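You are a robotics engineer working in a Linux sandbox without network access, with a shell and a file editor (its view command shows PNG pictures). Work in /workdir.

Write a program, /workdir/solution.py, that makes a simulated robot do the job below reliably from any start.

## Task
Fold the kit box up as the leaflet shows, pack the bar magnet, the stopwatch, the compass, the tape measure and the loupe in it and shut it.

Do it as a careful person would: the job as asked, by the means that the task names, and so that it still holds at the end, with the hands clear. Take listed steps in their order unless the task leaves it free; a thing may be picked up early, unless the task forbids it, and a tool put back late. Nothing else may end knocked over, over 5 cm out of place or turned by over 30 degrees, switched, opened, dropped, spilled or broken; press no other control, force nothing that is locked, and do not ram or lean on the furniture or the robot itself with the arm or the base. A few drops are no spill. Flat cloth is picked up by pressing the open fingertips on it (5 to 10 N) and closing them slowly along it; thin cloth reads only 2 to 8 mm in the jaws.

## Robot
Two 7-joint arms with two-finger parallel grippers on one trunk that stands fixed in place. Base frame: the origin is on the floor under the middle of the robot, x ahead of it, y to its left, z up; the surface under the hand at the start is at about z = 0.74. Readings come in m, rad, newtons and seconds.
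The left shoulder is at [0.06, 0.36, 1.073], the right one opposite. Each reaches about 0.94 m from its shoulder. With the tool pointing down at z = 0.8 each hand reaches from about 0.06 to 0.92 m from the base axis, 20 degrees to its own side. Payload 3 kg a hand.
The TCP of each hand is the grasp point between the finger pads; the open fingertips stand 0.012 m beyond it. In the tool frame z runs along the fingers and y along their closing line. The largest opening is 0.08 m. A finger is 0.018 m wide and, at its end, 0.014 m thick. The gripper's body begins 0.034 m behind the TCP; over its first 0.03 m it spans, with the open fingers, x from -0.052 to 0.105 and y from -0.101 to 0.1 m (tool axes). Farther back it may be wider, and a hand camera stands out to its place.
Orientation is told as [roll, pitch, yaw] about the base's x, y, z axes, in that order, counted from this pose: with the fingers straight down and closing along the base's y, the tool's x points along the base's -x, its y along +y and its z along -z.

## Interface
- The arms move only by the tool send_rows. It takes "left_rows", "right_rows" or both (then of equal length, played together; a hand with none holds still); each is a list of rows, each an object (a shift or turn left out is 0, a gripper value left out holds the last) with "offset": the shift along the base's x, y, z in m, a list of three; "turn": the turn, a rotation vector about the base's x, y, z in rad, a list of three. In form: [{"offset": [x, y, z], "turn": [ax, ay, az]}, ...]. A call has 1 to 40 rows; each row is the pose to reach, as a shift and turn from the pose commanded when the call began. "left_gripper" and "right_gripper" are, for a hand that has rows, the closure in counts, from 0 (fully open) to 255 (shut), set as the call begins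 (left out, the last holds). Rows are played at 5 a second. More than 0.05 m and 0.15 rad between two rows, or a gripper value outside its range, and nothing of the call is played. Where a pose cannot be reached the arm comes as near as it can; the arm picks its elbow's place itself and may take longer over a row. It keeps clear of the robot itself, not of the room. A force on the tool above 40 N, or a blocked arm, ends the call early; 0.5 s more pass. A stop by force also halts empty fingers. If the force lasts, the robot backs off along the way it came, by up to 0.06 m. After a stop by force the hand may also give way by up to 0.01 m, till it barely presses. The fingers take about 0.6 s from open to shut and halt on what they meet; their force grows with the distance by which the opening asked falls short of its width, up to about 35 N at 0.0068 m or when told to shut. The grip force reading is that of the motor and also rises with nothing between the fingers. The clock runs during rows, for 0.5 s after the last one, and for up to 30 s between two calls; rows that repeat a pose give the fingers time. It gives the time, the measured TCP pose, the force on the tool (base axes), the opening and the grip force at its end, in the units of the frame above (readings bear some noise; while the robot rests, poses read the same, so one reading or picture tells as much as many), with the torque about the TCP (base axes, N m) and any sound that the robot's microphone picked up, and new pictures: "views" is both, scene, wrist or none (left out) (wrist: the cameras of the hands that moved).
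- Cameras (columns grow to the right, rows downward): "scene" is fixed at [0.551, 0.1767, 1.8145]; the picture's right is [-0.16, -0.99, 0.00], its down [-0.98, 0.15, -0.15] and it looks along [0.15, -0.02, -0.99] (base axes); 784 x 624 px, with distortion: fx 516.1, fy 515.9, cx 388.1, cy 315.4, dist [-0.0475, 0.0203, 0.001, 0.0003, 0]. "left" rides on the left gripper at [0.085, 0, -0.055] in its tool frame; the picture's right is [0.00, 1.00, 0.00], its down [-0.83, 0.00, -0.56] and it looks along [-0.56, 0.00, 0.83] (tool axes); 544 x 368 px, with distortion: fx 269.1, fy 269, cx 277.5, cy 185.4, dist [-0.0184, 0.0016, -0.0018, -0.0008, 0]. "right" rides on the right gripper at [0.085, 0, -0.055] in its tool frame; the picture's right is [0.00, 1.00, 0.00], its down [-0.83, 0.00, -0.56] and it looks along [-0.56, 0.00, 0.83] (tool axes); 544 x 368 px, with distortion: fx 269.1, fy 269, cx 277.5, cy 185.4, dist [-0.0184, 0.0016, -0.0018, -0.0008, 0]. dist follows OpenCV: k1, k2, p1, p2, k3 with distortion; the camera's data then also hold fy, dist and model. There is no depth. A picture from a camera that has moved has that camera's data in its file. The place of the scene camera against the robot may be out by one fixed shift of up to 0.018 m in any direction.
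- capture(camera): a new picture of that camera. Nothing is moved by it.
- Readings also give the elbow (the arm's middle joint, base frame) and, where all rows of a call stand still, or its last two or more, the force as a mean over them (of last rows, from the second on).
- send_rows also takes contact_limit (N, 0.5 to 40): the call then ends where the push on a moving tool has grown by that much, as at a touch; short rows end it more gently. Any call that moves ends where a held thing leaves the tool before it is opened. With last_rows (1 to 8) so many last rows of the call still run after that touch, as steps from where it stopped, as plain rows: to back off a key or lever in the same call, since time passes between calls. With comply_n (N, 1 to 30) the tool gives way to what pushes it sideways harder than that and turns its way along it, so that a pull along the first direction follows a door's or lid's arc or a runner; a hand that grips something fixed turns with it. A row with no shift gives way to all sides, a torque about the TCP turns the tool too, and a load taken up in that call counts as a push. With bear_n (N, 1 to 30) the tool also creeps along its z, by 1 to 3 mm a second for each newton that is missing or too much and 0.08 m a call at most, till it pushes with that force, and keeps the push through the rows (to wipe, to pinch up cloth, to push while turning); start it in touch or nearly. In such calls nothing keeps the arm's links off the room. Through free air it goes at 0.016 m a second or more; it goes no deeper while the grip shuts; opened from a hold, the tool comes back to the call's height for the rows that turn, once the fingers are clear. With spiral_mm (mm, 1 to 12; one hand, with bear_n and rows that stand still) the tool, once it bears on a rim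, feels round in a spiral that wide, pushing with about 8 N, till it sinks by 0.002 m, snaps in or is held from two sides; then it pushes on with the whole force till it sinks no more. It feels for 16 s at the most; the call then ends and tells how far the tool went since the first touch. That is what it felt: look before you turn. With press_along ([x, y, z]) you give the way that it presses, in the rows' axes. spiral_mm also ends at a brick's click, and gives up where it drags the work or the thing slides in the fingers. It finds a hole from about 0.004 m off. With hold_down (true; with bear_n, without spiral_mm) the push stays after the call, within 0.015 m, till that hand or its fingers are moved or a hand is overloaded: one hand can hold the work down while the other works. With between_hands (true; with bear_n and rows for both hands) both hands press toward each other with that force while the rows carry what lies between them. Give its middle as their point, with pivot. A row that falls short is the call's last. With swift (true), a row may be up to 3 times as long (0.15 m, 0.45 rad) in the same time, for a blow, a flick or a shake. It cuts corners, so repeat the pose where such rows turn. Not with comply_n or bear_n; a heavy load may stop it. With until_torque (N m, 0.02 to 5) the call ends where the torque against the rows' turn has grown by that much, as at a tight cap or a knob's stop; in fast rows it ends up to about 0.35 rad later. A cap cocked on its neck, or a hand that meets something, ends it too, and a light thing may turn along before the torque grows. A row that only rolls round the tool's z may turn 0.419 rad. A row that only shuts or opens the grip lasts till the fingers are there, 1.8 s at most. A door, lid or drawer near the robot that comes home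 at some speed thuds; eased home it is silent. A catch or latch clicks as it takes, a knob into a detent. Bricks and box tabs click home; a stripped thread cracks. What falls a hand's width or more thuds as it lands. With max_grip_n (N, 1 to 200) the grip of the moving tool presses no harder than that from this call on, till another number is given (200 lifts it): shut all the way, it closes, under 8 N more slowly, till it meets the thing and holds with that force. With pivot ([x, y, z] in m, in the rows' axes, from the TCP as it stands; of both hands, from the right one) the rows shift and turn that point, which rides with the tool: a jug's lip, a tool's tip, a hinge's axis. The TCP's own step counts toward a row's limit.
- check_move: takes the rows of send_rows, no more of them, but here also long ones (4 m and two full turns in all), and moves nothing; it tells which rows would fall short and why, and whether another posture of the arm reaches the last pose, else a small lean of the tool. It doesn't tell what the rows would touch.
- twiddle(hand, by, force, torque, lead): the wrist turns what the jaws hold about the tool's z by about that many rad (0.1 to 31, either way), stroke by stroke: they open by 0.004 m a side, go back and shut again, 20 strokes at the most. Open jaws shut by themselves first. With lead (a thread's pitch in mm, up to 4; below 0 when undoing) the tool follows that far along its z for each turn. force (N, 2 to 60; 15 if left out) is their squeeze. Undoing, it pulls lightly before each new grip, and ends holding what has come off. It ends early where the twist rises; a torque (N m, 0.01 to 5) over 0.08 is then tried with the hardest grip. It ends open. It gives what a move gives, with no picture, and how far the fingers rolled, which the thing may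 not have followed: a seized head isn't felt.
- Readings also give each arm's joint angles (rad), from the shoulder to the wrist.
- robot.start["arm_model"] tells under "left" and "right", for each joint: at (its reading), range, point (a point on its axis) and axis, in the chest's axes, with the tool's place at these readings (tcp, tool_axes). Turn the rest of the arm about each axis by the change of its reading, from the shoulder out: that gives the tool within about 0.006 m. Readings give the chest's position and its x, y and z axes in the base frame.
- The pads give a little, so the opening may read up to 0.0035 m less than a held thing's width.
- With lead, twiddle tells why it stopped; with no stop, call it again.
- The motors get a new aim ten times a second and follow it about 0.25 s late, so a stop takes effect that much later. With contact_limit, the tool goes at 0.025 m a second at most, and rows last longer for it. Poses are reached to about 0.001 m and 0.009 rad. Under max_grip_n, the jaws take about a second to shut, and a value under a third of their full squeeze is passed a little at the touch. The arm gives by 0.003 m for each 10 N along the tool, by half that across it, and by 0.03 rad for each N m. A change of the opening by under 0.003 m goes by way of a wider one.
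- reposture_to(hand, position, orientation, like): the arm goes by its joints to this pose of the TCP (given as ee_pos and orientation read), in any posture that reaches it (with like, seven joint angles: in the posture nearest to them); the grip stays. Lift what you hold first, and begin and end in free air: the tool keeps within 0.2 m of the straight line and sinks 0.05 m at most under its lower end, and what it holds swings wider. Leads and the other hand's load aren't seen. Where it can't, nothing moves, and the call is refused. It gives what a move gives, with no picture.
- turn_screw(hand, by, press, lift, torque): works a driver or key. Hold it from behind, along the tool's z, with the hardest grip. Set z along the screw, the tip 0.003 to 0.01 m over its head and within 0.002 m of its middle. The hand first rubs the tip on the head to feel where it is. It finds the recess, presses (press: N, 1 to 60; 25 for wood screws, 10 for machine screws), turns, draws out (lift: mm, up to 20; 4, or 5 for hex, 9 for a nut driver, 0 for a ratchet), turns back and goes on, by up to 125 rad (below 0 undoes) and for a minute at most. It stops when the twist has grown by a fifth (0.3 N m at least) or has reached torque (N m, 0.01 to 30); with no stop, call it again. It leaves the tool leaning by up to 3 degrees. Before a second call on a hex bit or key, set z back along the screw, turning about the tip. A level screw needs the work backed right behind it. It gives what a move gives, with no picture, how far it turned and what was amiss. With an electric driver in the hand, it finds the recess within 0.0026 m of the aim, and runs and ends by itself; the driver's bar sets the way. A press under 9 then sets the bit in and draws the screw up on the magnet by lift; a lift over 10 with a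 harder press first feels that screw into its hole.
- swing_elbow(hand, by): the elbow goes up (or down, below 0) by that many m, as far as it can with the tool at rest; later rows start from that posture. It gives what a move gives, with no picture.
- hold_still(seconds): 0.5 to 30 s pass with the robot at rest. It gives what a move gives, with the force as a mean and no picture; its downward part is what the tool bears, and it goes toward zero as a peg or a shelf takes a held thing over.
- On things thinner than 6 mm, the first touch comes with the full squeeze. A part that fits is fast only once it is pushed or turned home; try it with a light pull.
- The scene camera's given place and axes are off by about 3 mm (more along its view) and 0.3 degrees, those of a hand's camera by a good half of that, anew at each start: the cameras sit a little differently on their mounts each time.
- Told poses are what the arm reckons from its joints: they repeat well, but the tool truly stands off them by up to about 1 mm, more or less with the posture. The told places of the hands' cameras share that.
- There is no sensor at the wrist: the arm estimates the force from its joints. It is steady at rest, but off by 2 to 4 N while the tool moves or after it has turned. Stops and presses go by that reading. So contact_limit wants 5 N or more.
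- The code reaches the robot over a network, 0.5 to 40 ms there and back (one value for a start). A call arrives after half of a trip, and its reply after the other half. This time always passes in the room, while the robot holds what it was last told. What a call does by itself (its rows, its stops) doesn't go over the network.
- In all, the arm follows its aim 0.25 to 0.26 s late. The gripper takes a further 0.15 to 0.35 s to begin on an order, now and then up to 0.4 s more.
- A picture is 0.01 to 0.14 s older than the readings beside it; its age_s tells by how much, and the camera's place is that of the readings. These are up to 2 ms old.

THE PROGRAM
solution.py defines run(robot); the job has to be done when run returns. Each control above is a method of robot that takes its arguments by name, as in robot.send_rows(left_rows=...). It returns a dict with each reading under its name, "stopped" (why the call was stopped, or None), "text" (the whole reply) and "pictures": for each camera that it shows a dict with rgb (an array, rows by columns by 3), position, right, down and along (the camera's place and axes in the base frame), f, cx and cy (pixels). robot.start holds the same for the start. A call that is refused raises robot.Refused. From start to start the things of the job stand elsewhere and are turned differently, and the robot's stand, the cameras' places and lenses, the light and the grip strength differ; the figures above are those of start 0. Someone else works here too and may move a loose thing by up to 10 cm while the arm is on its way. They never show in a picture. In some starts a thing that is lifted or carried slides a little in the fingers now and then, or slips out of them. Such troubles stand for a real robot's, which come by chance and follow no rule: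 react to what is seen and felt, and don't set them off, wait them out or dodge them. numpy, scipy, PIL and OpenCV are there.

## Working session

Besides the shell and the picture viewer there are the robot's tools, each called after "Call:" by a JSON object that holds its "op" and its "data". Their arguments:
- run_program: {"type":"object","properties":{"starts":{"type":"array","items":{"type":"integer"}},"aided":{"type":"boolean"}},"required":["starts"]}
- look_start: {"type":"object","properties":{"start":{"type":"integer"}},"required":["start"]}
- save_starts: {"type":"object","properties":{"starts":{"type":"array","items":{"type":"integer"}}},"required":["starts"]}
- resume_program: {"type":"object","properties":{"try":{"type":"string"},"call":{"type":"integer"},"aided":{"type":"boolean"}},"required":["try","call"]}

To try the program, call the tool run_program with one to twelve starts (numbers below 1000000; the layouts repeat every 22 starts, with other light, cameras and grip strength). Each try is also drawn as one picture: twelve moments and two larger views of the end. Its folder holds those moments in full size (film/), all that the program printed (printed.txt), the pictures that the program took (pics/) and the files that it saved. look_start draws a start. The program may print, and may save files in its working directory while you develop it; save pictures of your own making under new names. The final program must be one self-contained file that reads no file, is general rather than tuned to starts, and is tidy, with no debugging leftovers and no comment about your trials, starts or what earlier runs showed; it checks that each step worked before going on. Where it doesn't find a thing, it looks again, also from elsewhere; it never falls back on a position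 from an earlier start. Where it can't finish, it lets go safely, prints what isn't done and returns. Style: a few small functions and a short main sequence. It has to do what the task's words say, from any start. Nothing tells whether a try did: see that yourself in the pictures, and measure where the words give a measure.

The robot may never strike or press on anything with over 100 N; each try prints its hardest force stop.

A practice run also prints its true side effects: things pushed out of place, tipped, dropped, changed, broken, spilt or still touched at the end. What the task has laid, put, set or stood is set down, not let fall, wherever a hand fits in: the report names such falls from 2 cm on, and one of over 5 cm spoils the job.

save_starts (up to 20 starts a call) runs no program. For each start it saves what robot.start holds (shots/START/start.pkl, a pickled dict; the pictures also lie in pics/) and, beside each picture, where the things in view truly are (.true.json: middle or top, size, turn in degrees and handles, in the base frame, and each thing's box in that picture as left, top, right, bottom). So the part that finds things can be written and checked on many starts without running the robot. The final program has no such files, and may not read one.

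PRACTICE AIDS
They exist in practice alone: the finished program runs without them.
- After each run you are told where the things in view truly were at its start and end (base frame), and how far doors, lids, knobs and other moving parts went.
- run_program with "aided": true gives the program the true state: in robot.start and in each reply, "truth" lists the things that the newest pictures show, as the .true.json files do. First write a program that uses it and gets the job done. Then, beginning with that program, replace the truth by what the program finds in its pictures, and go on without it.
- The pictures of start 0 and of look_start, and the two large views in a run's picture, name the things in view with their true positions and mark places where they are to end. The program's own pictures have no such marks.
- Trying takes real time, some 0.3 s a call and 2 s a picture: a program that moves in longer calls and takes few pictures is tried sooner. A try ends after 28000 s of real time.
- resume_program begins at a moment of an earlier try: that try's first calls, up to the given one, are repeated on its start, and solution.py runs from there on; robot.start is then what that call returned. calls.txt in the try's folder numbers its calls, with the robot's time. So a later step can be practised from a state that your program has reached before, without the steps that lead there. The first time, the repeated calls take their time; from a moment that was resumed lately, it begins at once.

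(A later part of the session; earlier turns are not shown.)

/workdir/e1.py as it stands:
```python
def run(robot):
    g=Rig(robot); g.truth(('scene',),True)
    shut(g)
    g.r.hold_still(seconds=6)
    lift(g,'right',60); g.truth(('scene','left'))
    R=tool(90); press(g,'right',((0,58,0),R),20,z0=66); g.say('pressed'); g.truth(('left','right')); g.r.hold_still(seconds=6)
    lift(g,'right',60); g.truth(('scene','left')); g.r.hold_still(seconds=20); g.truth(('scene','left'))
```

Call:
{"op": "resume_program", "data": {"try": "runs/031_start0", "call": 286, "aided": true}}

```text
start 0: the program ran to its end; ended at 589 s after 38 calls; force stops 0; side effects: none; picture: runs/033_start0/film.png
truly, at the start (base frame, m): kit box middle [0.732, 0.029, 0.741], turned 177.0 degrees; bar magnet middle [0.75, 0.37, 0.748], turned -79.0 degrees; kit box inside top [0.732, 0.027, 0.743], turned 177.0 degrees; stopwatch middle [0.815, -0.362, 0.748], turned -69.0 degrees; compass middle [0.585, 0.304, 0.748], turned -109.0 degrees; tape measure middle [0.905, 0.254, 0.749], turned -109.0 degrees; loupe middle [0.684, -0.37, 0.751], turned -77.0 degrees; kit box right lid wing middle [0.62, -0.179, 0.741], turned to 0.0 degrees (shut 90.0, open 0.0); kit box lid flap middle [0.717, -0.278, 0.741], turned to 0.0 degrees (shut 90.0, open 0.0); kit box lid middle [0.722, -0.18, 0.741], turned to 0.0 degrees (shut 90.0, open 0.0); kit box right back ear middle [0.615, -0.073, 0.741], turned to 0.0 degrees (shut 90.0, open 0.0); kit box left lid wing middle [0.824, -0.188, 0.741], turned to 0.0 degrees (shut 90.0, open 0.0); kit box back wall middle [0.727, -0.078, 0.741], turned to -0.0 degrees (shut 90.0, open 0.0); kit box right front ear middle [0.625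, 0.142, 0.741], turned to -0.0 degrees (shut 90.0, open 0.0); kit box left back ear middle [0.839, -0.083, 0.741], turned to 0.0 degrees (shut 90.0, open 0.0); kit box inner wall middle [0.74, 0.193, 0.741], turned to -0.0 degrees (shut 90.0, open 0.0)
truly, at the end (base frame, m): kit box middle [0.569, 0.03, 0.741], turned 180.0 degrees; compass middle [0.625, 0.23, 0.748], turned -122.0 degrees; kit box lid flap middle [0.57, 0.108, 0.845], turned to 22.6 degrees (shut 90.0, open 0.0); kit box wall top middle [0.57, 0.108, 0.793], turned to 89.0 degrees (shut 90.0, open 0.0); kit box lid middle [0.569, 0.016, 0.819], turned to 74.0 degrees (shut 90.0, open 0.0); kit box front wall middle [0.57, 0.111, 0.767], turned to 89.4 degrees (shut 90.0, open 0.0); kit box left lid wing middle [0.652, 0.025, 0.802], turned to 87.4 degrees (shut 90.0, open 0.0); kit box right lid wing middle [0.486, 0.026, 0.802], turned to 87.4 degrees (shut 90.0, open 0.0); kit box left side middle [0.656, 0.029, 0.767], turned to 89.1 degrees (shut 90.0, open 0.0); kit box right side middle [0.482, 0.03, 0.767], turned to 89.1 degrees (shut 90.0, open 0.0); kit box back wall middle [0.569, -0.054, 0.767], turned to 85.4 degrees (shut 90.0, open 0.0); kit box left back ear middle [0.627, -0.049, 0.767], turned to 89.3 degrees (shut 90.0, open 0.0); kit box right back ear middle [0.51, -0.049, 0.767], turned to 89.3 degrees (shut 90.0, open 0.0)
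truly, parts that move: kit box right lid wing turns from 90 (shut) to 0 (open) degrees: 0 at the start, 0 to 87.8 on the way, 87.4 at the end; kit box lid flap turns from 90 (shut) to 0 (open) degrees: 0 at the start, 0 to 85.1 on the way, 22.6 at the end; kit box lid turns from 90 (shut) to 0 (open) degrees: 0 at the start, -0.2 to 91 on the way, 74 at the end; kit box right back ear turns from 90 (shut) to 0 (open) degrees: 0 at the start, 0 to 90 on the way, 89.3 at the end; kit box left lid wing turns from 90 (shut) to 0 (open) degrees: 0 at the start, 0 to 87.8 on the way, 87.4 at the end; kit box back wall turns from 90 (shut) to 0 (open) degrees: -0 at the start, -0 to 90.5 on the way, 85.4 at the end; kit box right front ear turns from 90 (shut) to 0 (open) degrees: -0 at the start, -0 to 89.6 on the way, 89.6 at the end; kit box left back ear turns from 90 (shut) to 0 (open) degrees: 0 at the start, 0 to 90 on the way, 89.3 at the end
   T  box [0.568, 0.038, 0.741] yaw -1.0 tilt 0 fBE=85 FW=89 WT=87 IW=92 BW=38 nW=82 fW=84 FL=79
   T  box [0.568, 0.038, 0.741] yaw -1.0 tilt 0 nBE=90 fBE=90 FW=89 WT=87 BW=90 LID=10 nW=82 fW=84 FL=79
5 lid 140: r [  0.1  48.5 124.3] F[-1.8 -3.   1.7] g79.7 e-0.07
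   T  box [0.568, 0.043, 0.741] yaw -2.0 tilt 0 nS=89 fS=89 nFE=90 FW=89 WT=87 IW=92 BW=90 LID=48 nW=86 fW=86 FL=79
  ! 8 lid 156 ['right hand out of reach, approached as far as the arm can: row 14 (row 14: the arm would meet the other arm; short by 0.004 m and 0.0 rad)']
8 lid 156: r [ 0.2 52.4 96.1] F[-0.4 -0.   2.5] g79.7 e-0.07
   T  box [0.568, 0.043, 0.741] yaw -2.0 tilt 0 fS=89 nFE=90 FW=89 WT=87 IW=92 LID=60 nW=87 fW=87 FL=79
  ! 11 lid 161 ['right hand out of reach, approached as far as the arm can: row 1 (row 1: the arm would meet the other arm; short by 0.004 m and 0.0 rad)']
11 lid 161: r [ 0.2 52.4 96.2] F[-0.7 -0.3  2.3] g79.7 e-0.07
   T  box [0.568, 0.043, 0.741] yaw -2.0 tilt 0 fS=89 nFE=90 FW=89 WT=87 IW=92 LID=60 nW=87 fW=87 FL=79
14 lid 165: r [-0.1 33.4 69.4] F[-1.8 -2.4  6.2] g79.7 e-0.06
   T  box [0.567, 0.032, 0.741] yaw -1.0 tilt 0 fS=89 nFE=90 FW=89 WT=87 IW=92 LID=78 nW=87 fW=87 FL=80
17 lid 170: r [ 0.1 33.7 69.1] F[-4.  -4.4 13.4] g79.9 e-0.07
   T  box [0.567, 0.032, 0.741] yaw -1.0 tilt 0 fS=89 nFE=90 FW=89 WT=87 IW=92 LID=79 nW=88 fW=88 FL=75
20 lid 180: r [ 0.  34.6 59.3] F[-0.5 -0.1  8. ] g79.2 e-0.07
   T  box [0.568, 0.031, 0.741] yaw -1.0 tilt 0 fS=89 nFE=90 FW=90 WT=87 IW=92 LID=89 nW=88 fW=88 FL=37
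   T  box [0.568, 0.031, 0.741] yaw -1.0 tilt 0 nS=89 fS=89 nFE=90 nBE=89 fBE=89 FW=89 WT=87 IW=92 BW=84 LID=65 nW=87 fW=87 FL=58
28 pressed: l [ 39.2 233.3  72.6] F[-4.5 -5.5  9. ] g25.0 e0.32 | r [ 1.  58.8 56.6] F[-6.8 -3.1 19.2] g79.4 e-0.09
   T  box [0.569, 0.03, 0.741] yaw 0.0 tilt 0 nS=89 fS=89 nFE=90 FW=89 WT=87 IW=92 BW=88 LID=91 nW=88 fW=88 FL=2
   T  box [0.569, 0.03, 0.741] yaw 0.0 tilt 0 nS=89 fS=89 nBE=89 fBE=89 FW=89 WT=89 BW=85 LID=74 nW=87 fW=87 FL=23
   T  box [0.569, 0.03, 0.741] yaw 0.0 tilt 0 nS=89 fS=89 nBE=89 fBE=89 FW=89 WT=89 BW=85 LID=74 nW=87 fW=87 FL=23
```

```bash
cd /workdir; wc -l dev.py st.py e1.py; ls runs | tail -20
```

```text
   75 dev.py
  215 st.py
    7 e1.py
  297 total
014_start0
015_start0
016_start0
017_start0
018_start0
019_start0
020_start0
021_start0
022_start0
023_start0
024_start0
025_start0
026_start0
027_start0
028_start0
029_start0
030_start0
031_start0
032_start0
033_start0
```

```bash
cd /workdir; cat dev.py; cat st.py; cat e1.py
```

```text
import numpy as np, cv2
from scipy.spatial.transform import Rotation as Rot
np.set_printoptions(precision=1, suppress=True, linewidth=200)
R0 = np.diag([-1., 1., -1.])
TABLE=0.74
HANDS=('left','right')
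def ori2R(o): return Rot.from_euler('xyz', o).as_matrix() @ R0
def rot(axis,deg):
    a=np.array({'x':(1,0,0),'y':(0,1,0),'z':(0,0,1)}[axis] if isinstance(axis,str) else axis,float)
    return Rot.from_rotvec(a/np.linalg.norm(a)*np.radians(deg)).as_matrix()
def tool(yaw=0,rx=0,ry=0):
    """down, turned by yaw; then tipped: rx>0 points the fingers to +Y, ry>0 points them to -X"""
    return rot('y',ry)@rot('x',rx)@rot('z',yaw)@R0
SHORT={'kit box right side':'nS','kit box left side':'fS','kit box right front ear':'nFE','kit box left front ear':'fFE','kit box right back ear':'nBE','kit box left back ear':'fBE','kit box front wall':'FW','kit box wall top':'WT','kit box inner wall':'IW','kit box back wall':'BW','kit box lid':'LID','kit box right lid wing':'nW','kit box left lid wing':'fW','kit box lid flap':'FL'}
class Rig:
    """poses: (fingertip point in box frame mm, tool axes in box frame)"""
    def __init__(s, robot):
        s.r=robot; s.last=robot.start; s.cmd={}; s.dirty={}; s.n=0
        for h in HANDS: s.sync(h)
        s.o=np.array([0.7,0.05,TABLE]); s.B=np.eye(3); s.T={}
    def sync(s,h):
        R=ori2R(s.last[h+'_orientation']); F=np.array(s.last[h+'_wrist_force'],float)
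        if np.linalg.norm(F)<4: F*=0
        s.cmd[h]=(np.array(s.last[h+'_ee_pos'],float)-R@((R.T@F)*[1.5e-4,1.5e-4,3e-4]),R)
    def world(s,pose):
        p,R=pose; R=s.B@R
        return s.o+s.B@np.array(p,float)/1000-0.012*R[:,2],R
    def local(s,p,R): return s.B.T@(p+0.012*R[:,2]-s.o)*1000,s.B.T@R
    def tip(s,h): return s.local(np.array(s.last[h+'_ee_pos']),ori2R(s.last[h+'_orientation']))[0]
    def aim(s,h): return s.local(*s.cmd[h])
    def force(s,h): return s.B.T@np.array(s.last[h+'_wrist_force'])
    def move(s,left=None,right=None,step=40,astep=7.5,say=None,**kw):
        paths={h:[s.cmd[h]]+[s.world(q) for q in (P if isinstance(P,list) else [P])] for h,P in (('left',left),('right',right)) if P is not None}
        L=max(len(P) for P in paths.values())
        for P in paths.values(): P+= [P[-1]]*(L-len(P))
        seq={h:[] for h in paths}
        for i in range(1,L):
            rv={h:Rot.from_matrix(P[i][1]@P[i-1][1].T).as_rotvec() for h,P in paths.items()}
            n=max(1,max(int(np.ceil(max(np.linalg.norm(P[i][0]-P[i-1][0])*1000/step,np.degrees(np.linalg.norm(rv[h]))/astep)-1e-6)) for h,P in paths.items()))
            for h,P in paths.items():
                for k in range(1,n+1): seq[h].append((P[i-1][0]+(P[i][0]-P[i-1][0])*k/n,Rot.from_rotvec(rv[h]*k/n).as_matrix()@P[i-1][1]))
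        N=len(next(iter(seq.values())))
        if 'press_along' in kw: kw['press_along']=list(s.B@np.array(kw['press_along'],float))
        for a in range(0,N,40):
            rows={h+'_rows':[{'offset':[float(v) for v in p-s.cmd[h][0]],'turn':[float(v) for v in Rot.from_matrix(R@s.cmd[h][1].T).as_rotvec()]} for p,R in q[a:a+40]] for h,q in seq.items()}
            o=s.last=s.r.send_rows(**rows,**kw); s.n+=1
            odd=[l for l in o['text'].split('\n') if not l.startswith(('time','left_','right_','chest','left joints','right joints','stops so far','truth','hardest press'))]
            bad=o['stopped'] or any('reach' in l or 'short' in l for l in odd)
            for h,q in seq.items():
                if bad or 'bear_n' in kw or 'comply_n' in kw: s.sync(h); s.dirty[h]=not o['stopped']
                elif s.dirty.get(h) and np.linalg.norm(s.force(h))<3: s.sync(h); s.dirty[h]=False
                else: s.cmd[h]=q[a:a+40][-1]
            odd=[l for l in odd if "as much as was asked" not in l]
            if odd: print('  !',s.n,say,[l[:230] for l in odd])
            if bad: break
        if say: s.say(say,list(paths))
        return not bad
    def say(s,say,hands=HANDS):
        print(f"{s.n} {say}:",' | '.join(f"{h[0]} {s.tip(h)} F{s.force(h)} g{s.last[h+'_finger_gap']*1000:.1f} e{s.last[h+'_elbow'][1]:.2f}" for h in hands))
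    def truth(s,cams=('scene',),set_frame=False,say=''):
        T={}
        for c in cams:
            o=s.r.capture(camera=c) if c else s.last; s.n+=bool(c)
            tr=o.get('truth') or []
            for t in (tr['things'] if isinstance(tr,dict) else tr): T[t['name']]=t
        s.T=T; b=T.get('kit box')
        if b:
            yaw=b['yaw']%360-180
            far=T.get('kit box back wall'); 
            for n in ('kit box lid flap','kit box lid'):
                if n in T and abs(T[n]['pivot'][2]-0.741)<0.004 and abs(T[n]['now'])<10:
                    d=np.array(b['centre'])-T[n]['pivot']; yaw=np.degrees(np.arctan2(-d[0],d[1])); break
            if set_frame: s.o=np.array([b['centre'][0],b['centre'][1],TABLE]); s.B=rot('z',yaw)
            print(f"   T {say} box {b['centre']} yaw {yaw:.1f} tilt {b['tilt']}",' '.join(f"{v}={T[k]['now']:.0f}" for k,v in SHORT.items() if k in T and abs(T[k]['now'])>0.5))
        return T
EDGE=0.520
DOWN=(0,0,-1)
def V(*a): return np.array(a,float)
def press(g,h,pose,force,z0=9,**kw):
    p,R=pose; p=np.array(p,float)
    g.move(**{h:[(np.r_[p[:2],z0+25],R),(np.r_[p[:2],z0+6],R),(np.r_[p[:2],z0],R)]})
    g.move(**{h:(np.r_[p[:2],z0-10],R)},contact_limit=5,step=0.8)
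    g.move(**{h:[g.aim(h)]*6},bear_n=force,press_along=DOWN,**kw)
def lift(g,h,dz=30):
    p,R=g.aim(h); g.move(**{h:[(p+(0,0,k),R) for k in (2,5,10,dz,dz,dz)]})
    g.cmd[h]=(np.array(g.last[h+'_ee_pos']),ori2R(g.last[h+'_orientation'])); g.dirty[h]=False
def counts(gap): return int(round(255*(1-gap/80)))
def pad(H,out,L,phi,R,gap=80,s=12,off=0,up=V(0,0,1)):
    """pad of the outer finger on the outside of a panel: hinge H, flat direction out, length L"""
    ph=np.radians(phi); u=out*np.cos(ph)+up*np.sin(ph); n=out*np.sin(ph)-up*np.cos(ph)
    d=-R[:,2]; c=R[:,1]*-np.sign(R[:,1]@out)
    e=H+L*u+1.5*n
    e=e-s*(d if u@c<0 else u)
    return (e+c*(gap/2-off),R)
def drag_to(g,goal,yaw=0):
    g.move(right=(V(0,-60,120),tool(90,rx=10)))
    for i in range(5):
        now=np.degrees(np.arctan2(g.B[1,0],g.B[0,0]))
        d=g.B.T@(np.r_[goal,TABLE]-g.o)*1000; Q=rot('z',yaw-now)
        print('err',d,yaw-now)
        if np.linalg.norm(d)<3 and abs(yaw-now)<1: return
        press(g,'right',((0,-60,0),tool(90,rx=10)),15)
        p,R=g.aim('right')
        g.move(right=(Q@p+d*1.05,Q@R),step=10,astep=2,bear_n=15,press_along=DOWN)
        lift(g,'right'); g.truth(('scene','left'),set_frame=True)
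X,Y,Z=np.eye(3)
def sweep(g,h,H,out,L,R,a0,a1,off=-2,step=5,**kw):
    n=int(abs(a1-a0)/5)+1
    return g.move(**{h:[pad(H,out,L,a,R,off=off) for a in np.linspace(a0,a1,n)]},step=step,**kw)
RFAR=tool(-90,rx=-10,ry=22); RNEAR=tool(-90,rx=-10,ry=-20)
def far_side(g):
    e=(EDGE-g.o[0])*1000
    Rr=tool(90,rx=16); Rl=RFAR
    H=V(86.6,35,2.5)
    g.move(right=(V(e+24,-55,40),Rr),right_gripper=0,left=(pad(H,X,51.6,0,Rl,off=12)[0]+(0,0,120),Rl),left_gripper=0)
    press(g,'right',((e+24,-55,0),Rr),12)
    p,R=g.aim('right'); piv=V(e,-55,0); Q=rot('y',-9)
    g.move(right=(piv+Q@(p-piv),Q@R),astep=1,bear_n=12,press_along=DOWN,hold_down=True,say='rock'); g.truth()
    c=Rl[:,1]*-np.sign(Rl[0,1])
    g.move(left=[(V(147,35,40)+40*c,Rl),(V(147,35,6)+40*c,Rl),(V(127,35,6)+40*c,Rl)],step=8,say='under')
    p,R=g.aim('right'); Q=rot('y',10)
    g.move(right=[(piv+Q@(p-piv),Q@R)]*4,astep=1,bear_n=22,press_along=DOWN,hold_down=True,say='back'); g.truth()
    for a0,a1 in ((20,45),(50,80)):
        sweep(g,'left',H,X,51.6,Rl,a0,a1,say=f'at{a1}'); g.truth()
    sweep(g,'left',H,X,51.6,Rl,75,35,off=4,step=10)
    lift(g,'right',70); g.truth(set_frame=True)
def both_sides(g):
    Rr=tool(0,rx=0,ry=4)
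    g.move(right=(V(0,-102,75),Rr),say='turned')
    press(g,'right',((0,-102,0),Rr),22,hold_down=True)
    H=V(86.6,35,2.5)
    sweep(g,'left',H,X,51.6,RFAR,40,135,say='far'); g.truth()
    g.r.hold_still(seconds=5)
    sweep(g,'left',H,X,51.6,RFAR,130,70,off=3,step=10); lift(g,'left',70); g.truth()
    H=V(-86.6,35,2.5); p,R=pad(H,-X,51.6,0,RNEAR,off=8,s=16)
    g.move(left=[(V(p[0],p[1],110),R)],say='near over')
    g.move(left=[(p+(0,0,30),R),(p,R)],step=15,say='near under')
    sweep(g,'left',H,-X,51.6,RNEAR,0,135,say='near'); g.truth()
    g.r.hold_still(seconds=5)
    sweep(g,'left',H,-X,51.6,RNEAR,130,70,off=3,step=10); lift(g,'left',70); g.truth(('scene','left'),True)
def ear(g,h,sx,sy,gap=19):
    def corner(psi,z=20,r=47):
        a=np.radians(psi); R=tool(-90*sy,rx=-8*sy,ry=sx*np.interp(psi,(25,70),(18,0)))
        c=V(sx*(91+1.5*np.cos(a)-r*np.sin(a)),sy*(78.3+1.5*np.sin(a)+r*np.cos(a)),z)
        return (c+9*R[:,0]-28*R[:,1]*np.sign(sx*R[0,1]),R)
    R=tool(-90*sy,rx=-8*sy)
    P=lambda x,y,z=24:(V(sx*x,sy*y,z),R)
    g.move(**{h:[corner(-18,z=100)],h+'_gripper':counts(56)})
    g.move(**{h:[corner(-18)]},step=25)
    g.move(**{h:[corner(a) for a in range(-10,101,10)]+[corner(100)]*4},step=7)
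    g.move(**{h:[P(30,108),P(45,130),P(84,130)]},step=20)
    g.move(**{h:[P(84,70),P(78,50)]},step=7)
    g.move(**{h:[P(78,50)]*22,h+'_gripper':counts(gap)})
    g.move(**{h:[P(80,50)]*3,h+'_gripper':counts(56)})
    g.move(**{h:[P(84,70),P(84,92),P(84,92,100)]},step=15); g.truth()
def ears(g):
    for sx in (-1,1): ear(g,'left',sx,1)
    lift(g,'right',90); g.truth(('scene','left'),True)
    R=tool(-90,rx=-10)
    g.move(left=(V(0,163,100),R),left_gripper=0,right=(V(0,-160,100),tool(90,rx=8)))
    press(g,'left',((0,163,0),R),25,hold_down=True)
    for sx in (-1,1): ear(g,'right',sx,-1)
    lift(g,'left',90); g.truth(('scene','left'),True)
def grip_wall(g,h='right',sx=-1,y=-45):
    R=tool(90,rx=10)
    g.move(**{h:[(V(sx*92,y,100),R)],h+'_gripper':counts(50)})
    g.move(**{h:[(V(sx*92,y,26),R),(V(sx*86.6,y,26),R)]},step=25)
    g.move(**{h:[(V(sx*86.6,y,26),R)]*3,h+'_gripper':255},say='wall')
def front(g):
    grip_wall(g)
    R=tool(0,rx=-20); H=V(-71,81.5,2.5)
    p,_=pad(H,Y,106,0,R,off=9,s=16)
    g.move(left=[(V(p[0],p[1],100),R)],left_gripper=0)
    g.move(left=[(p+(0,0,30),R),(p,R)],step=15,say='under')
    for a0,a1 in ((0,30),(35,60),(65,100)):
        sweep(g,'left',H,Y,106,R,a0,a1,step=10,say=f'at{a1}'); g.truth()
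    g.r.hold_still(seconds=2)
    sweep(g,'left',H,Y,106,R,95,55,off=3,step=15); lift(g,'left',50); g.truth()
def inner(g,x=40):
    def P(y,z,lean=20,gap=40):
        R=tool(0,rx=-lean); return (V(x,y,z)+R[:,1]*(gap/2+7),R)
    arc=lambda c,r,a:(c[0]+r*np.cos(np.radians(a)),c[1]+r*np.sin(np.radians(a)))
    g.move(left=[P(175,140),P(175,60)],left_gripper=counts(40))
    g.move(left=[P(*arc((81.5,2.5),92,a)) for a in range(40,91,10)],step=10,say='up'); g.truth()
    for A in ((100,115,130),(140,150,160,170)):
        g.move(left=[P(*arc((77,55),39,a)) for a in A],step=6,say=f'over{A[-1]}',views='both'); g.truth((None,))
    g.move(right=[g.aim('right')]*3,right_gripper=counts(50)); lift(g,'right',90)
    g.move(right=(V(-40,-220,120),tool(90)))
    for y,z,lean in ((39,45,14),(40,33,6),(41,22,0)):
        g.move(left=P(y,z,lean),step=4,astep=3,say=f'z{z}',views='both'); g.truth((None,))
    for gap in (28,18,0):
        g.move(left=[(V(x,83-max(gap,10)/2,22),tool(0))]*5,left_gripper=counts(gap),say=f'gap{gap}',views='both'); g.truth((None,))
    g.move(left=[g.aim('left')]*3,left_gripper=counts(40),views='both'); g.truth((None,))
    lift(g,'left',130); g.truth(('scene','left'),True)
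RHOLD=tool(90,rx=-36)
def rock(g,h,piv,deg,force,**kw):
    p,R=g.aim(h); Q=rot('y',deg)
    g.move(**{h:[(piv+Q@(p-piv),Q@R)]*(4 if deg>0 else 1)},astep=1,bear_n=force,press_along=DOWN,hold_down=True,**kw)
def wings(g,top=145):
    e=(EDGE-g.o[0])*1000; yh=-172; ys=-250
    Rf=tool(90,rx=14,ry=22); Rn=tool(90,rx=14,ry=-20); H=V(82,ys,2.5)
    g.move(right=(pad(H,X,42,0,Rf,off=12)[0]+(0,0,130),Rf),right_gripper=0)
    g.move(left=(V(e+24,-60,150),RHOLD),left_gripper=0); g.move(left=(V(e+24,yh,90),RHOLD),say='over')
    press(g,'left',((e+24,yh,0),RHOLD),12,z0=13)
    piv=V(e,yh,0); rock(g,'left',piv,-10,12,say='rock'); g.truth()
    c=Rf[:,1]*-np.sign(Rf[0,1])
    g.move(right=[(V(132,ys,40)+40*c,Rf),(V(132,ys,6)+40*c,Rf),(V(112,ys,6)+40*c,Rf)],step=8,say='under')
    rock(g,'left',piv,11,22,say='back'); g.truth()
    sweep(g,'right',H,X,42,Rf,25,top,say='far'); g.truth(('right',))
    g.r.hold_still(seconds=5)
    sweep(g,'right',H,X,42,Rf,top-5,75,off=3,step=10); lift(g,'right',70)
    lift(g,'left',12); g.truth(('scene','right'),True)
    g.move(left=[(V(5,yh,22),RHOLD)]*3,left_gripper=counts(50))
    press(g,'left',((5,yh,0),RHOLD),25,z0=13,hold_down=True)
    H=V(-82,ys,2.5); p,R=pad(H,-X,42,0,Rn,off=8,s=16)
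    g.move(right=[(V(20,ys-40,110),tool(90,rx=14)),(V(p[0],p[1],110),R)])
    g.move(right=[(p+(0,0,30),R),(p,R)],step=15,say='near under')
    sweep(g,'right',H,-X,42,Rn,0,top,say='near'); g.truth(('right',))
    g.r.hold_still(seconds=5)
    sweep(g,'right',H,-X,42,Rn,top-5,75,off=3,step=10); lift(g,'right',70); g.truth(('scene','right'),True)
def side_face(H,out,L,phi,R,finger,gap=80,s=12,off=0,up=V(0,0,1)):
    """flank of one finger (the one towards `finger`) on the outside of a panel"""
    ph=np.radians(phi); u=out*np.cos(ph)+up*np.sin(ph); n=out*np.sin(ph)-up*np.cos(ph)
    d=-R[:,2]; c=R[:,0]*-np.sign(R[:,0]@out)
    e=H+L*u+1.5*n-s*(d if u@c<0 else u)
    return (e-c*(9+off)-R[:,1]*np.sign(R[:,1]@finger)*(gap/2+7),R)
RFL=tool(90,rx=24)
def flap(g,top=140):
    H=V(-61,-285.6,2.5); P=lambda a,**k: side_face(H,-Y,43.4,a,RFL,X,**k)
    p,R=P(0,off=8,s=16)
    g.move(right=[(V(p[0],-270,110),R),(V(p[0],p[1],90),R)])
    g.move(right=[(p+(0,0,30),R),(p,R)],step=15,say='flap under')
    g.move(right=[P(a,off=-2) for a in range(0,top+1,5)],step=5,say='flap'); g.truth(('right',))
    g.r.hold_still(seconds=5)
    g.move(right=[P(a,off=4) for a in range(top-5,59,-10)],step=10); lift(g,'right',40); lift(g,'left',70); g.truth(('scene','right'),True)
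def grip_front(g,x=30):
    R=tool(0)
    g.move(left=[(V(x,-20,130),tool(45,rx=-15)),(V(x,78,100),R)],left_gripper=counts(40))
    g.move(left=[(V(x,78,30),R)],step=25)
    g.move(left=[(V(x,78,30),R)]*3,left_gripper=255,say='front held')
def raise_lid(g):
    H=V(-66,-81.5,2.5); P=lambda a,**k: side_face(H,-Y,205,a,RFL,X,**k)
    p,R=P(0,off=16,s=20)
    g.move(right=[(V(p[0],p[1],70),R),(p,R)],step=20,say='lid under')
    for a0,a1 in ((0,20),(23,50),(53,83)):
        g.move(right=[P(a,off=-1,s=18) for a in range(a0,a1+1,2)],step=10,say=f'lid {a1}'); g.truth(('scene','left'))
# name: closing direction in the item's own frame (None = round), width, place in the box, closing direction there
ITEMS={'stopwatch':(0,50,(36,-33),-45),'loupe':(0,34,(-42,-38),45),'compass':(None,45,(-39,26),-45),'tape measure':(None,48,(39,26),45),'bar magnet':(90,18,(0,14),0)}
def wrap(a,period=180): return (a+period/2)%period-period/2
def to_box(g,p): return g.B.T@(np.array([p[0],p[1],TABLE])-g.o)*1000
def pick(g,h,p,R,width,z=5):
    g.move(**{h:[(p+(0,0,110),R)],h+'_gripper':counts(min(80,width+30))})
    g.move(**{h:[(p+(0,0,30),R),(p+(0,0,z+6),R),(p+(0,0,z),R)]},step=30)
    g.move(**{h:[(p+(0,0,z),R)]*6,h+'_gripper':255},max_grip_n=20,say='picked')
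    g.move(**{h:[(p+(0,0,z+10),R),(p+(0,0,110),R)]},step=25)
def put(g,h,p,R,width,z):
    g.move(**{h:[(p+(0,0,110),R)]},step=30)
    g.move(**{h:[(p+(0,0,z+15),R),(p+(0,0,z+5),R),(p+(0,0,z),R)]},step=25,say='put')
    g.move(**{h:[(p+(0,0,z),R)]*4,h+'_gripper':counts(width+7)},max_grip_n=200)
    g.move(**{h:[(p+(0,0,z+10),R),(p+(0,0,110),R)]},step=25)
def pack(g):
    T=dict(g.truth(('scene','left','right')))
    byaw=np.degrees(np.arctan2(g.B[1,0],g.B[0,0]))
    for name,(own,width,place,there) in ITEMS.items():
        t=T[name]; p=to_box(g,t['centre']); h='left' if t['centre'][1]>0 else 'right'; s=1 if h=='left' else -1
        yaw=0 if own is None else wrap(t['yaw']-byaw+own-90,90 if name=='loupe' else 180)
        g.move(**{h:[(g.aim(h)[0]*(1,1,0)+(0,0,230),g.aim(h)[1]),(V(80,s*300,230),tool(yaw))]})
        if np.hypot(t['centre'][0]-0.06,t['centre'][1]-s*0.36)>0.785:
            R=tool(yaw+180*(abs(yaw)<30)*-s,ry=-22); pick(g,h,p,R,width,z=7); p=p-(130,0,0)*V(1,1,1)+(0,-s*40,0); put(g,h,p,R,width,7.5)
        pick(g,h,p,tool(yaw),width)
        end=yaw+wrap(there-90-yaw)
        g.move(**{h:[(p+(0,0,230 if s<0 else 110),tool(yaw)),(V(*place,230 if s<0 else 110),tool(end))]},step=35)
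        put(g,h,V(*place,0),tool(end),width,11)
        g.move(**{h:[(V(*place,230),tool(end)),(V(40,s*300,230),tool(end))]})
    T=g.truth(('scene',),True)
    print({n:to_box(g,T[n]['centre'])[:2] for n in ITEMS if n in T})
def lid_pose(a,bw=90,x=0,off=-1):
    """rear pad on the lid, whose direction is a; back wall at bw"""
    R=tool(0,rx=np.interp(a,(55,110,150,160,168,180),(30,0,-12,-14,-9,0)))
    s=np.interp(a,(110,135,150,156,161,180),(16,30,44,50,74,79))
    H=V(x,-81.5-51.3*np.cos(np.radians(bw)),2.5+51.3*np.sin(np.radians(bw)))
    return pad(H,-Y,152.8,a,R,s=s,off=off)
def shut(g):
    p,R=lid_pose(30,30,off=20)
    g.move(left=(V(40,235,70),tool(-75,rx=-20)),right=[(p+(0,0,120),R),(p,R)],right_gripper=0)
    g.move(right=[lid_pose(a+10,a) for a in range(25,91,5)],step=20); g.truth(('left',))
    a0=100
    for a1 in (140,156,161,165,170,180):
        g.move(right=[lid_pose(a) for a in np.arange(a0+1,a1+0.1,1 if a1>150 else 3)]+[lid_pose(a1)],step=6,say=f'lid {a1}'); g.truth(('left','right')); a0=a1
        if g.force('right')[2]>15: break
def run(robot):
    g=Rig(robot); g.truth(('scene',),True)
    shut(g)
    g.r.hold_still(seconds=6)
    lift(g,'right',60); g.truth(('scene','left'))
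    R=tool(90); press(g,'right',((0,58,0),R),20,z0=66); g.say('pressed'); g.truth(('left','right')); g.r.hold_still(seconds=6)
    lift(g,'right',60); g.truth(('scene','left')); g.r.hold_still(seconds=20); g.truth(('scene','left'))
```

```bash
cd /workdir; ls tmp | head -80; ls runs/033_start0 runs/033_start0/film; ls runs/033_start0/pics | tail -30; tail -40 runs/033_start0/printed.txt; cat sheet.py
```

```text
a.png
m0.png
m1.png
m2.png
m3.png
ortho.py
reach.py
s.png
runs/033_start0:
calls.txt
film
film.png
pics
printed.txt
solution.py

runs/033_start0/film:
00_518s.png
01_521s.png
02_521s.png
03_551s.png
04_551s.png
05_553s.png
06_553s.png
07_569s.png
08_569s.png
09_589s.png
10_589s.png
11_589s.png
357_right.json
357_right.png
359_left.json
359_left.png
360_right.json
360_right.png
362_left.json
362_left.png
363_right.json
363_right.png
365_left.json
365_left.png
366_right.json
366_right.png
370_scene.json
370_scene.png
371_left.json
371_left.png
375_left.json
375_left.png
376_right.json
376_right.png
379_scene.json
379_scene.png
380_left.json
380_left.png
382_scene.json
382_scene.png
383_left.json
383_left.png
   T  box [0.568, 0.038, 0.741] yaw -1.0 tilt 0 fBE=85 FW=89 WT=87 IW=92 BW=38 nW=82 fW=84 FL=79
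   T  box [0.568, 0.038, 0.741] yaw -1.0 tilt 0 nBE=90 fBE=90 FW=89 WT=87 BW=90 LID=10 nW=82 fW=84 FL=79
5 lid 140: r [  0.1  48.5 124.3] F[-1.8 -3.   1.7] g79.7 e-0.07
   T  box [0.568, 0.043, 0.741] yaw -2.0 tilt 0 nS=89 fS=89 nFE=90 FW=89 WT=87 IW=92 BW=90 LID=48 nW=86 fW=86 FL=79
  ! 8 lid 156 ['right hand out of reach, approached as far as the arm can: row 14 (row 14: the arm would meet the other arm; short by 0.004 m and 0.0 rad)']
8 lid 156: r [ 0.2 52.4 96.1] F[-0.4 -0.   2.5] g79.7 e-0.07
   T  box [0.568, 0.043, 0.741] yaw -2.0 tilt 0 fS=89 nFE=90 FW=89 WT=87 IW=92 LID=60 nW=87 fW=87 FL=79
  ! 11 lid 161 ['right hand out of reach, approached as far as the arm can: row 1 (row 1: the arm would meet the other arm; short by 0.004 m and 0.0 rad)']
11 lid 161: r [ 0.2 52.4 96.2] F[-0.7 -0.3  2.3] g79.7 e-0.07
   T  box [0.568, 0.043, 0.741] yaw -2.0 tilt 0 fS=89 nFE=90 FW=89 WT=87 IW=92 LID=60 nW=87 fW=87 FL=79
14 lid 165: r [-0.1 33.4 69.4] F[-1.8 -2.4  6.2] g79.7 e-0.06
   T  box [0.567, 0.032, 0.741] yaw -1.0 tilt 0 fS=89 nFE=90 FW=89 WT=87 IW=92 LID=78 nW=87 fW=87 FL=80
17 lid 170: r [ 0.1 33.7 69.1] F[-4.  -4.4 13.4] g79.9 e-0.07
   T  box [0.567, 0.032, 0.741] yaw -1.0 tilt 0 fS=89 nFE=90 FW=89 WT=87 IW=92 LID=79 nW=88 fW=88 FL=75
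20 lid 180: r [ 0.  34.6 59.3] F[-0.5 -0.1  8. ] g79.2 e-0.07
   T  box [0.568, 0.031, 0.741] yaw -1.0 tilt 0 fS=89 nFE=90 FW=90 WT=87 IW=92 LID=89 nW=88 fW=88 FL=37
   T  box [0.568, 0.031, 0.741] yaw -1.0 tilt 0 nS=89 fS=89 nFE=90 nBE=89 fBE=89 FW=89 WT=87 IW=92 BW=84 LID=65 nW=87 fW=87 FL=58
28 pressed: l [ 39.2 233.3  72.6] F[-4.5 -5.5  9. ] g25.0 e0.32 | r [ 1.  58.8 56.6] F[-6.8 -3.1 19.2] g79.4 e-0.09
   T  box [0.569, 0.03, 0.741] yaw 0.0 tilt 0 nS=89 fS=89 nFE=90 FW=89 WT=87 IW=92 BW=88 LID=91 nW=88 fW=88 FL=2
   T  box [0.569, 0.03, 0.741] yaw 0.0 tilt 0 nS=89 fS=89 nBE=89 fBE=89 FW=89 WT=89 BW=85 LID=74 nW=87 fW=87 FL=23
   T  box [0.569, 0.03, 0.741] yaw 0.0 tilt 0 nS=89 fS=89 nBE=89 fBE=89 FW=89 WT=89 BW=85 LID=74 nW=87 fW=87 FL=23
import sys,glob,cv2,numpy as np
"""sheet.py run pattern1 pattern2 ... -> tmp/s.png ; pattern may end with @x0,y0,x1,y1"""
run=glob.glob(f'/workdir/runs/{sys.argv[1]}*')[0]
ims=[]
for p in sys.argv[2:]:
    crop=None
    if '@' in p: p,c=p.split('@'); crop=[int(v) for v in c.split(',')]
    for f in sorted(glob.glob(f'{run}/pics/{p}*.png')+glob.glob(f'{run}/film/{p}*.png')):
        im=cv2.imread(f)
        if crop: im=im[crop[1]:crop[3],crop[0]:crop[2]]
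        s=min(480/im.shape[1],340/im.shape[0]); im=cv2.resize(im,None,fx=s,fy=s,interpolation=cv2.INTER_CUBIC if s>1 else cv2.INTER_AREA)
        c=np.zeros((340,480,3),np.uint8); c[:im.shape[0],:im.shape[1]]=im
        cv2.putText(c,f.split('/')[-1][:-4],(4,16),0,0.55,(0,255,255),2); ims.append(c)
n=min(3,len(ims)) if len(ims)!=4 else 2
while len(ims)%n: ims.append(ims[0]*0)
cv2.imwrite('/workdir/tmp/s.png',np.vstack([np.hstack(ims[i:i+n]) for i in range(0,len(ims),n)]))
```

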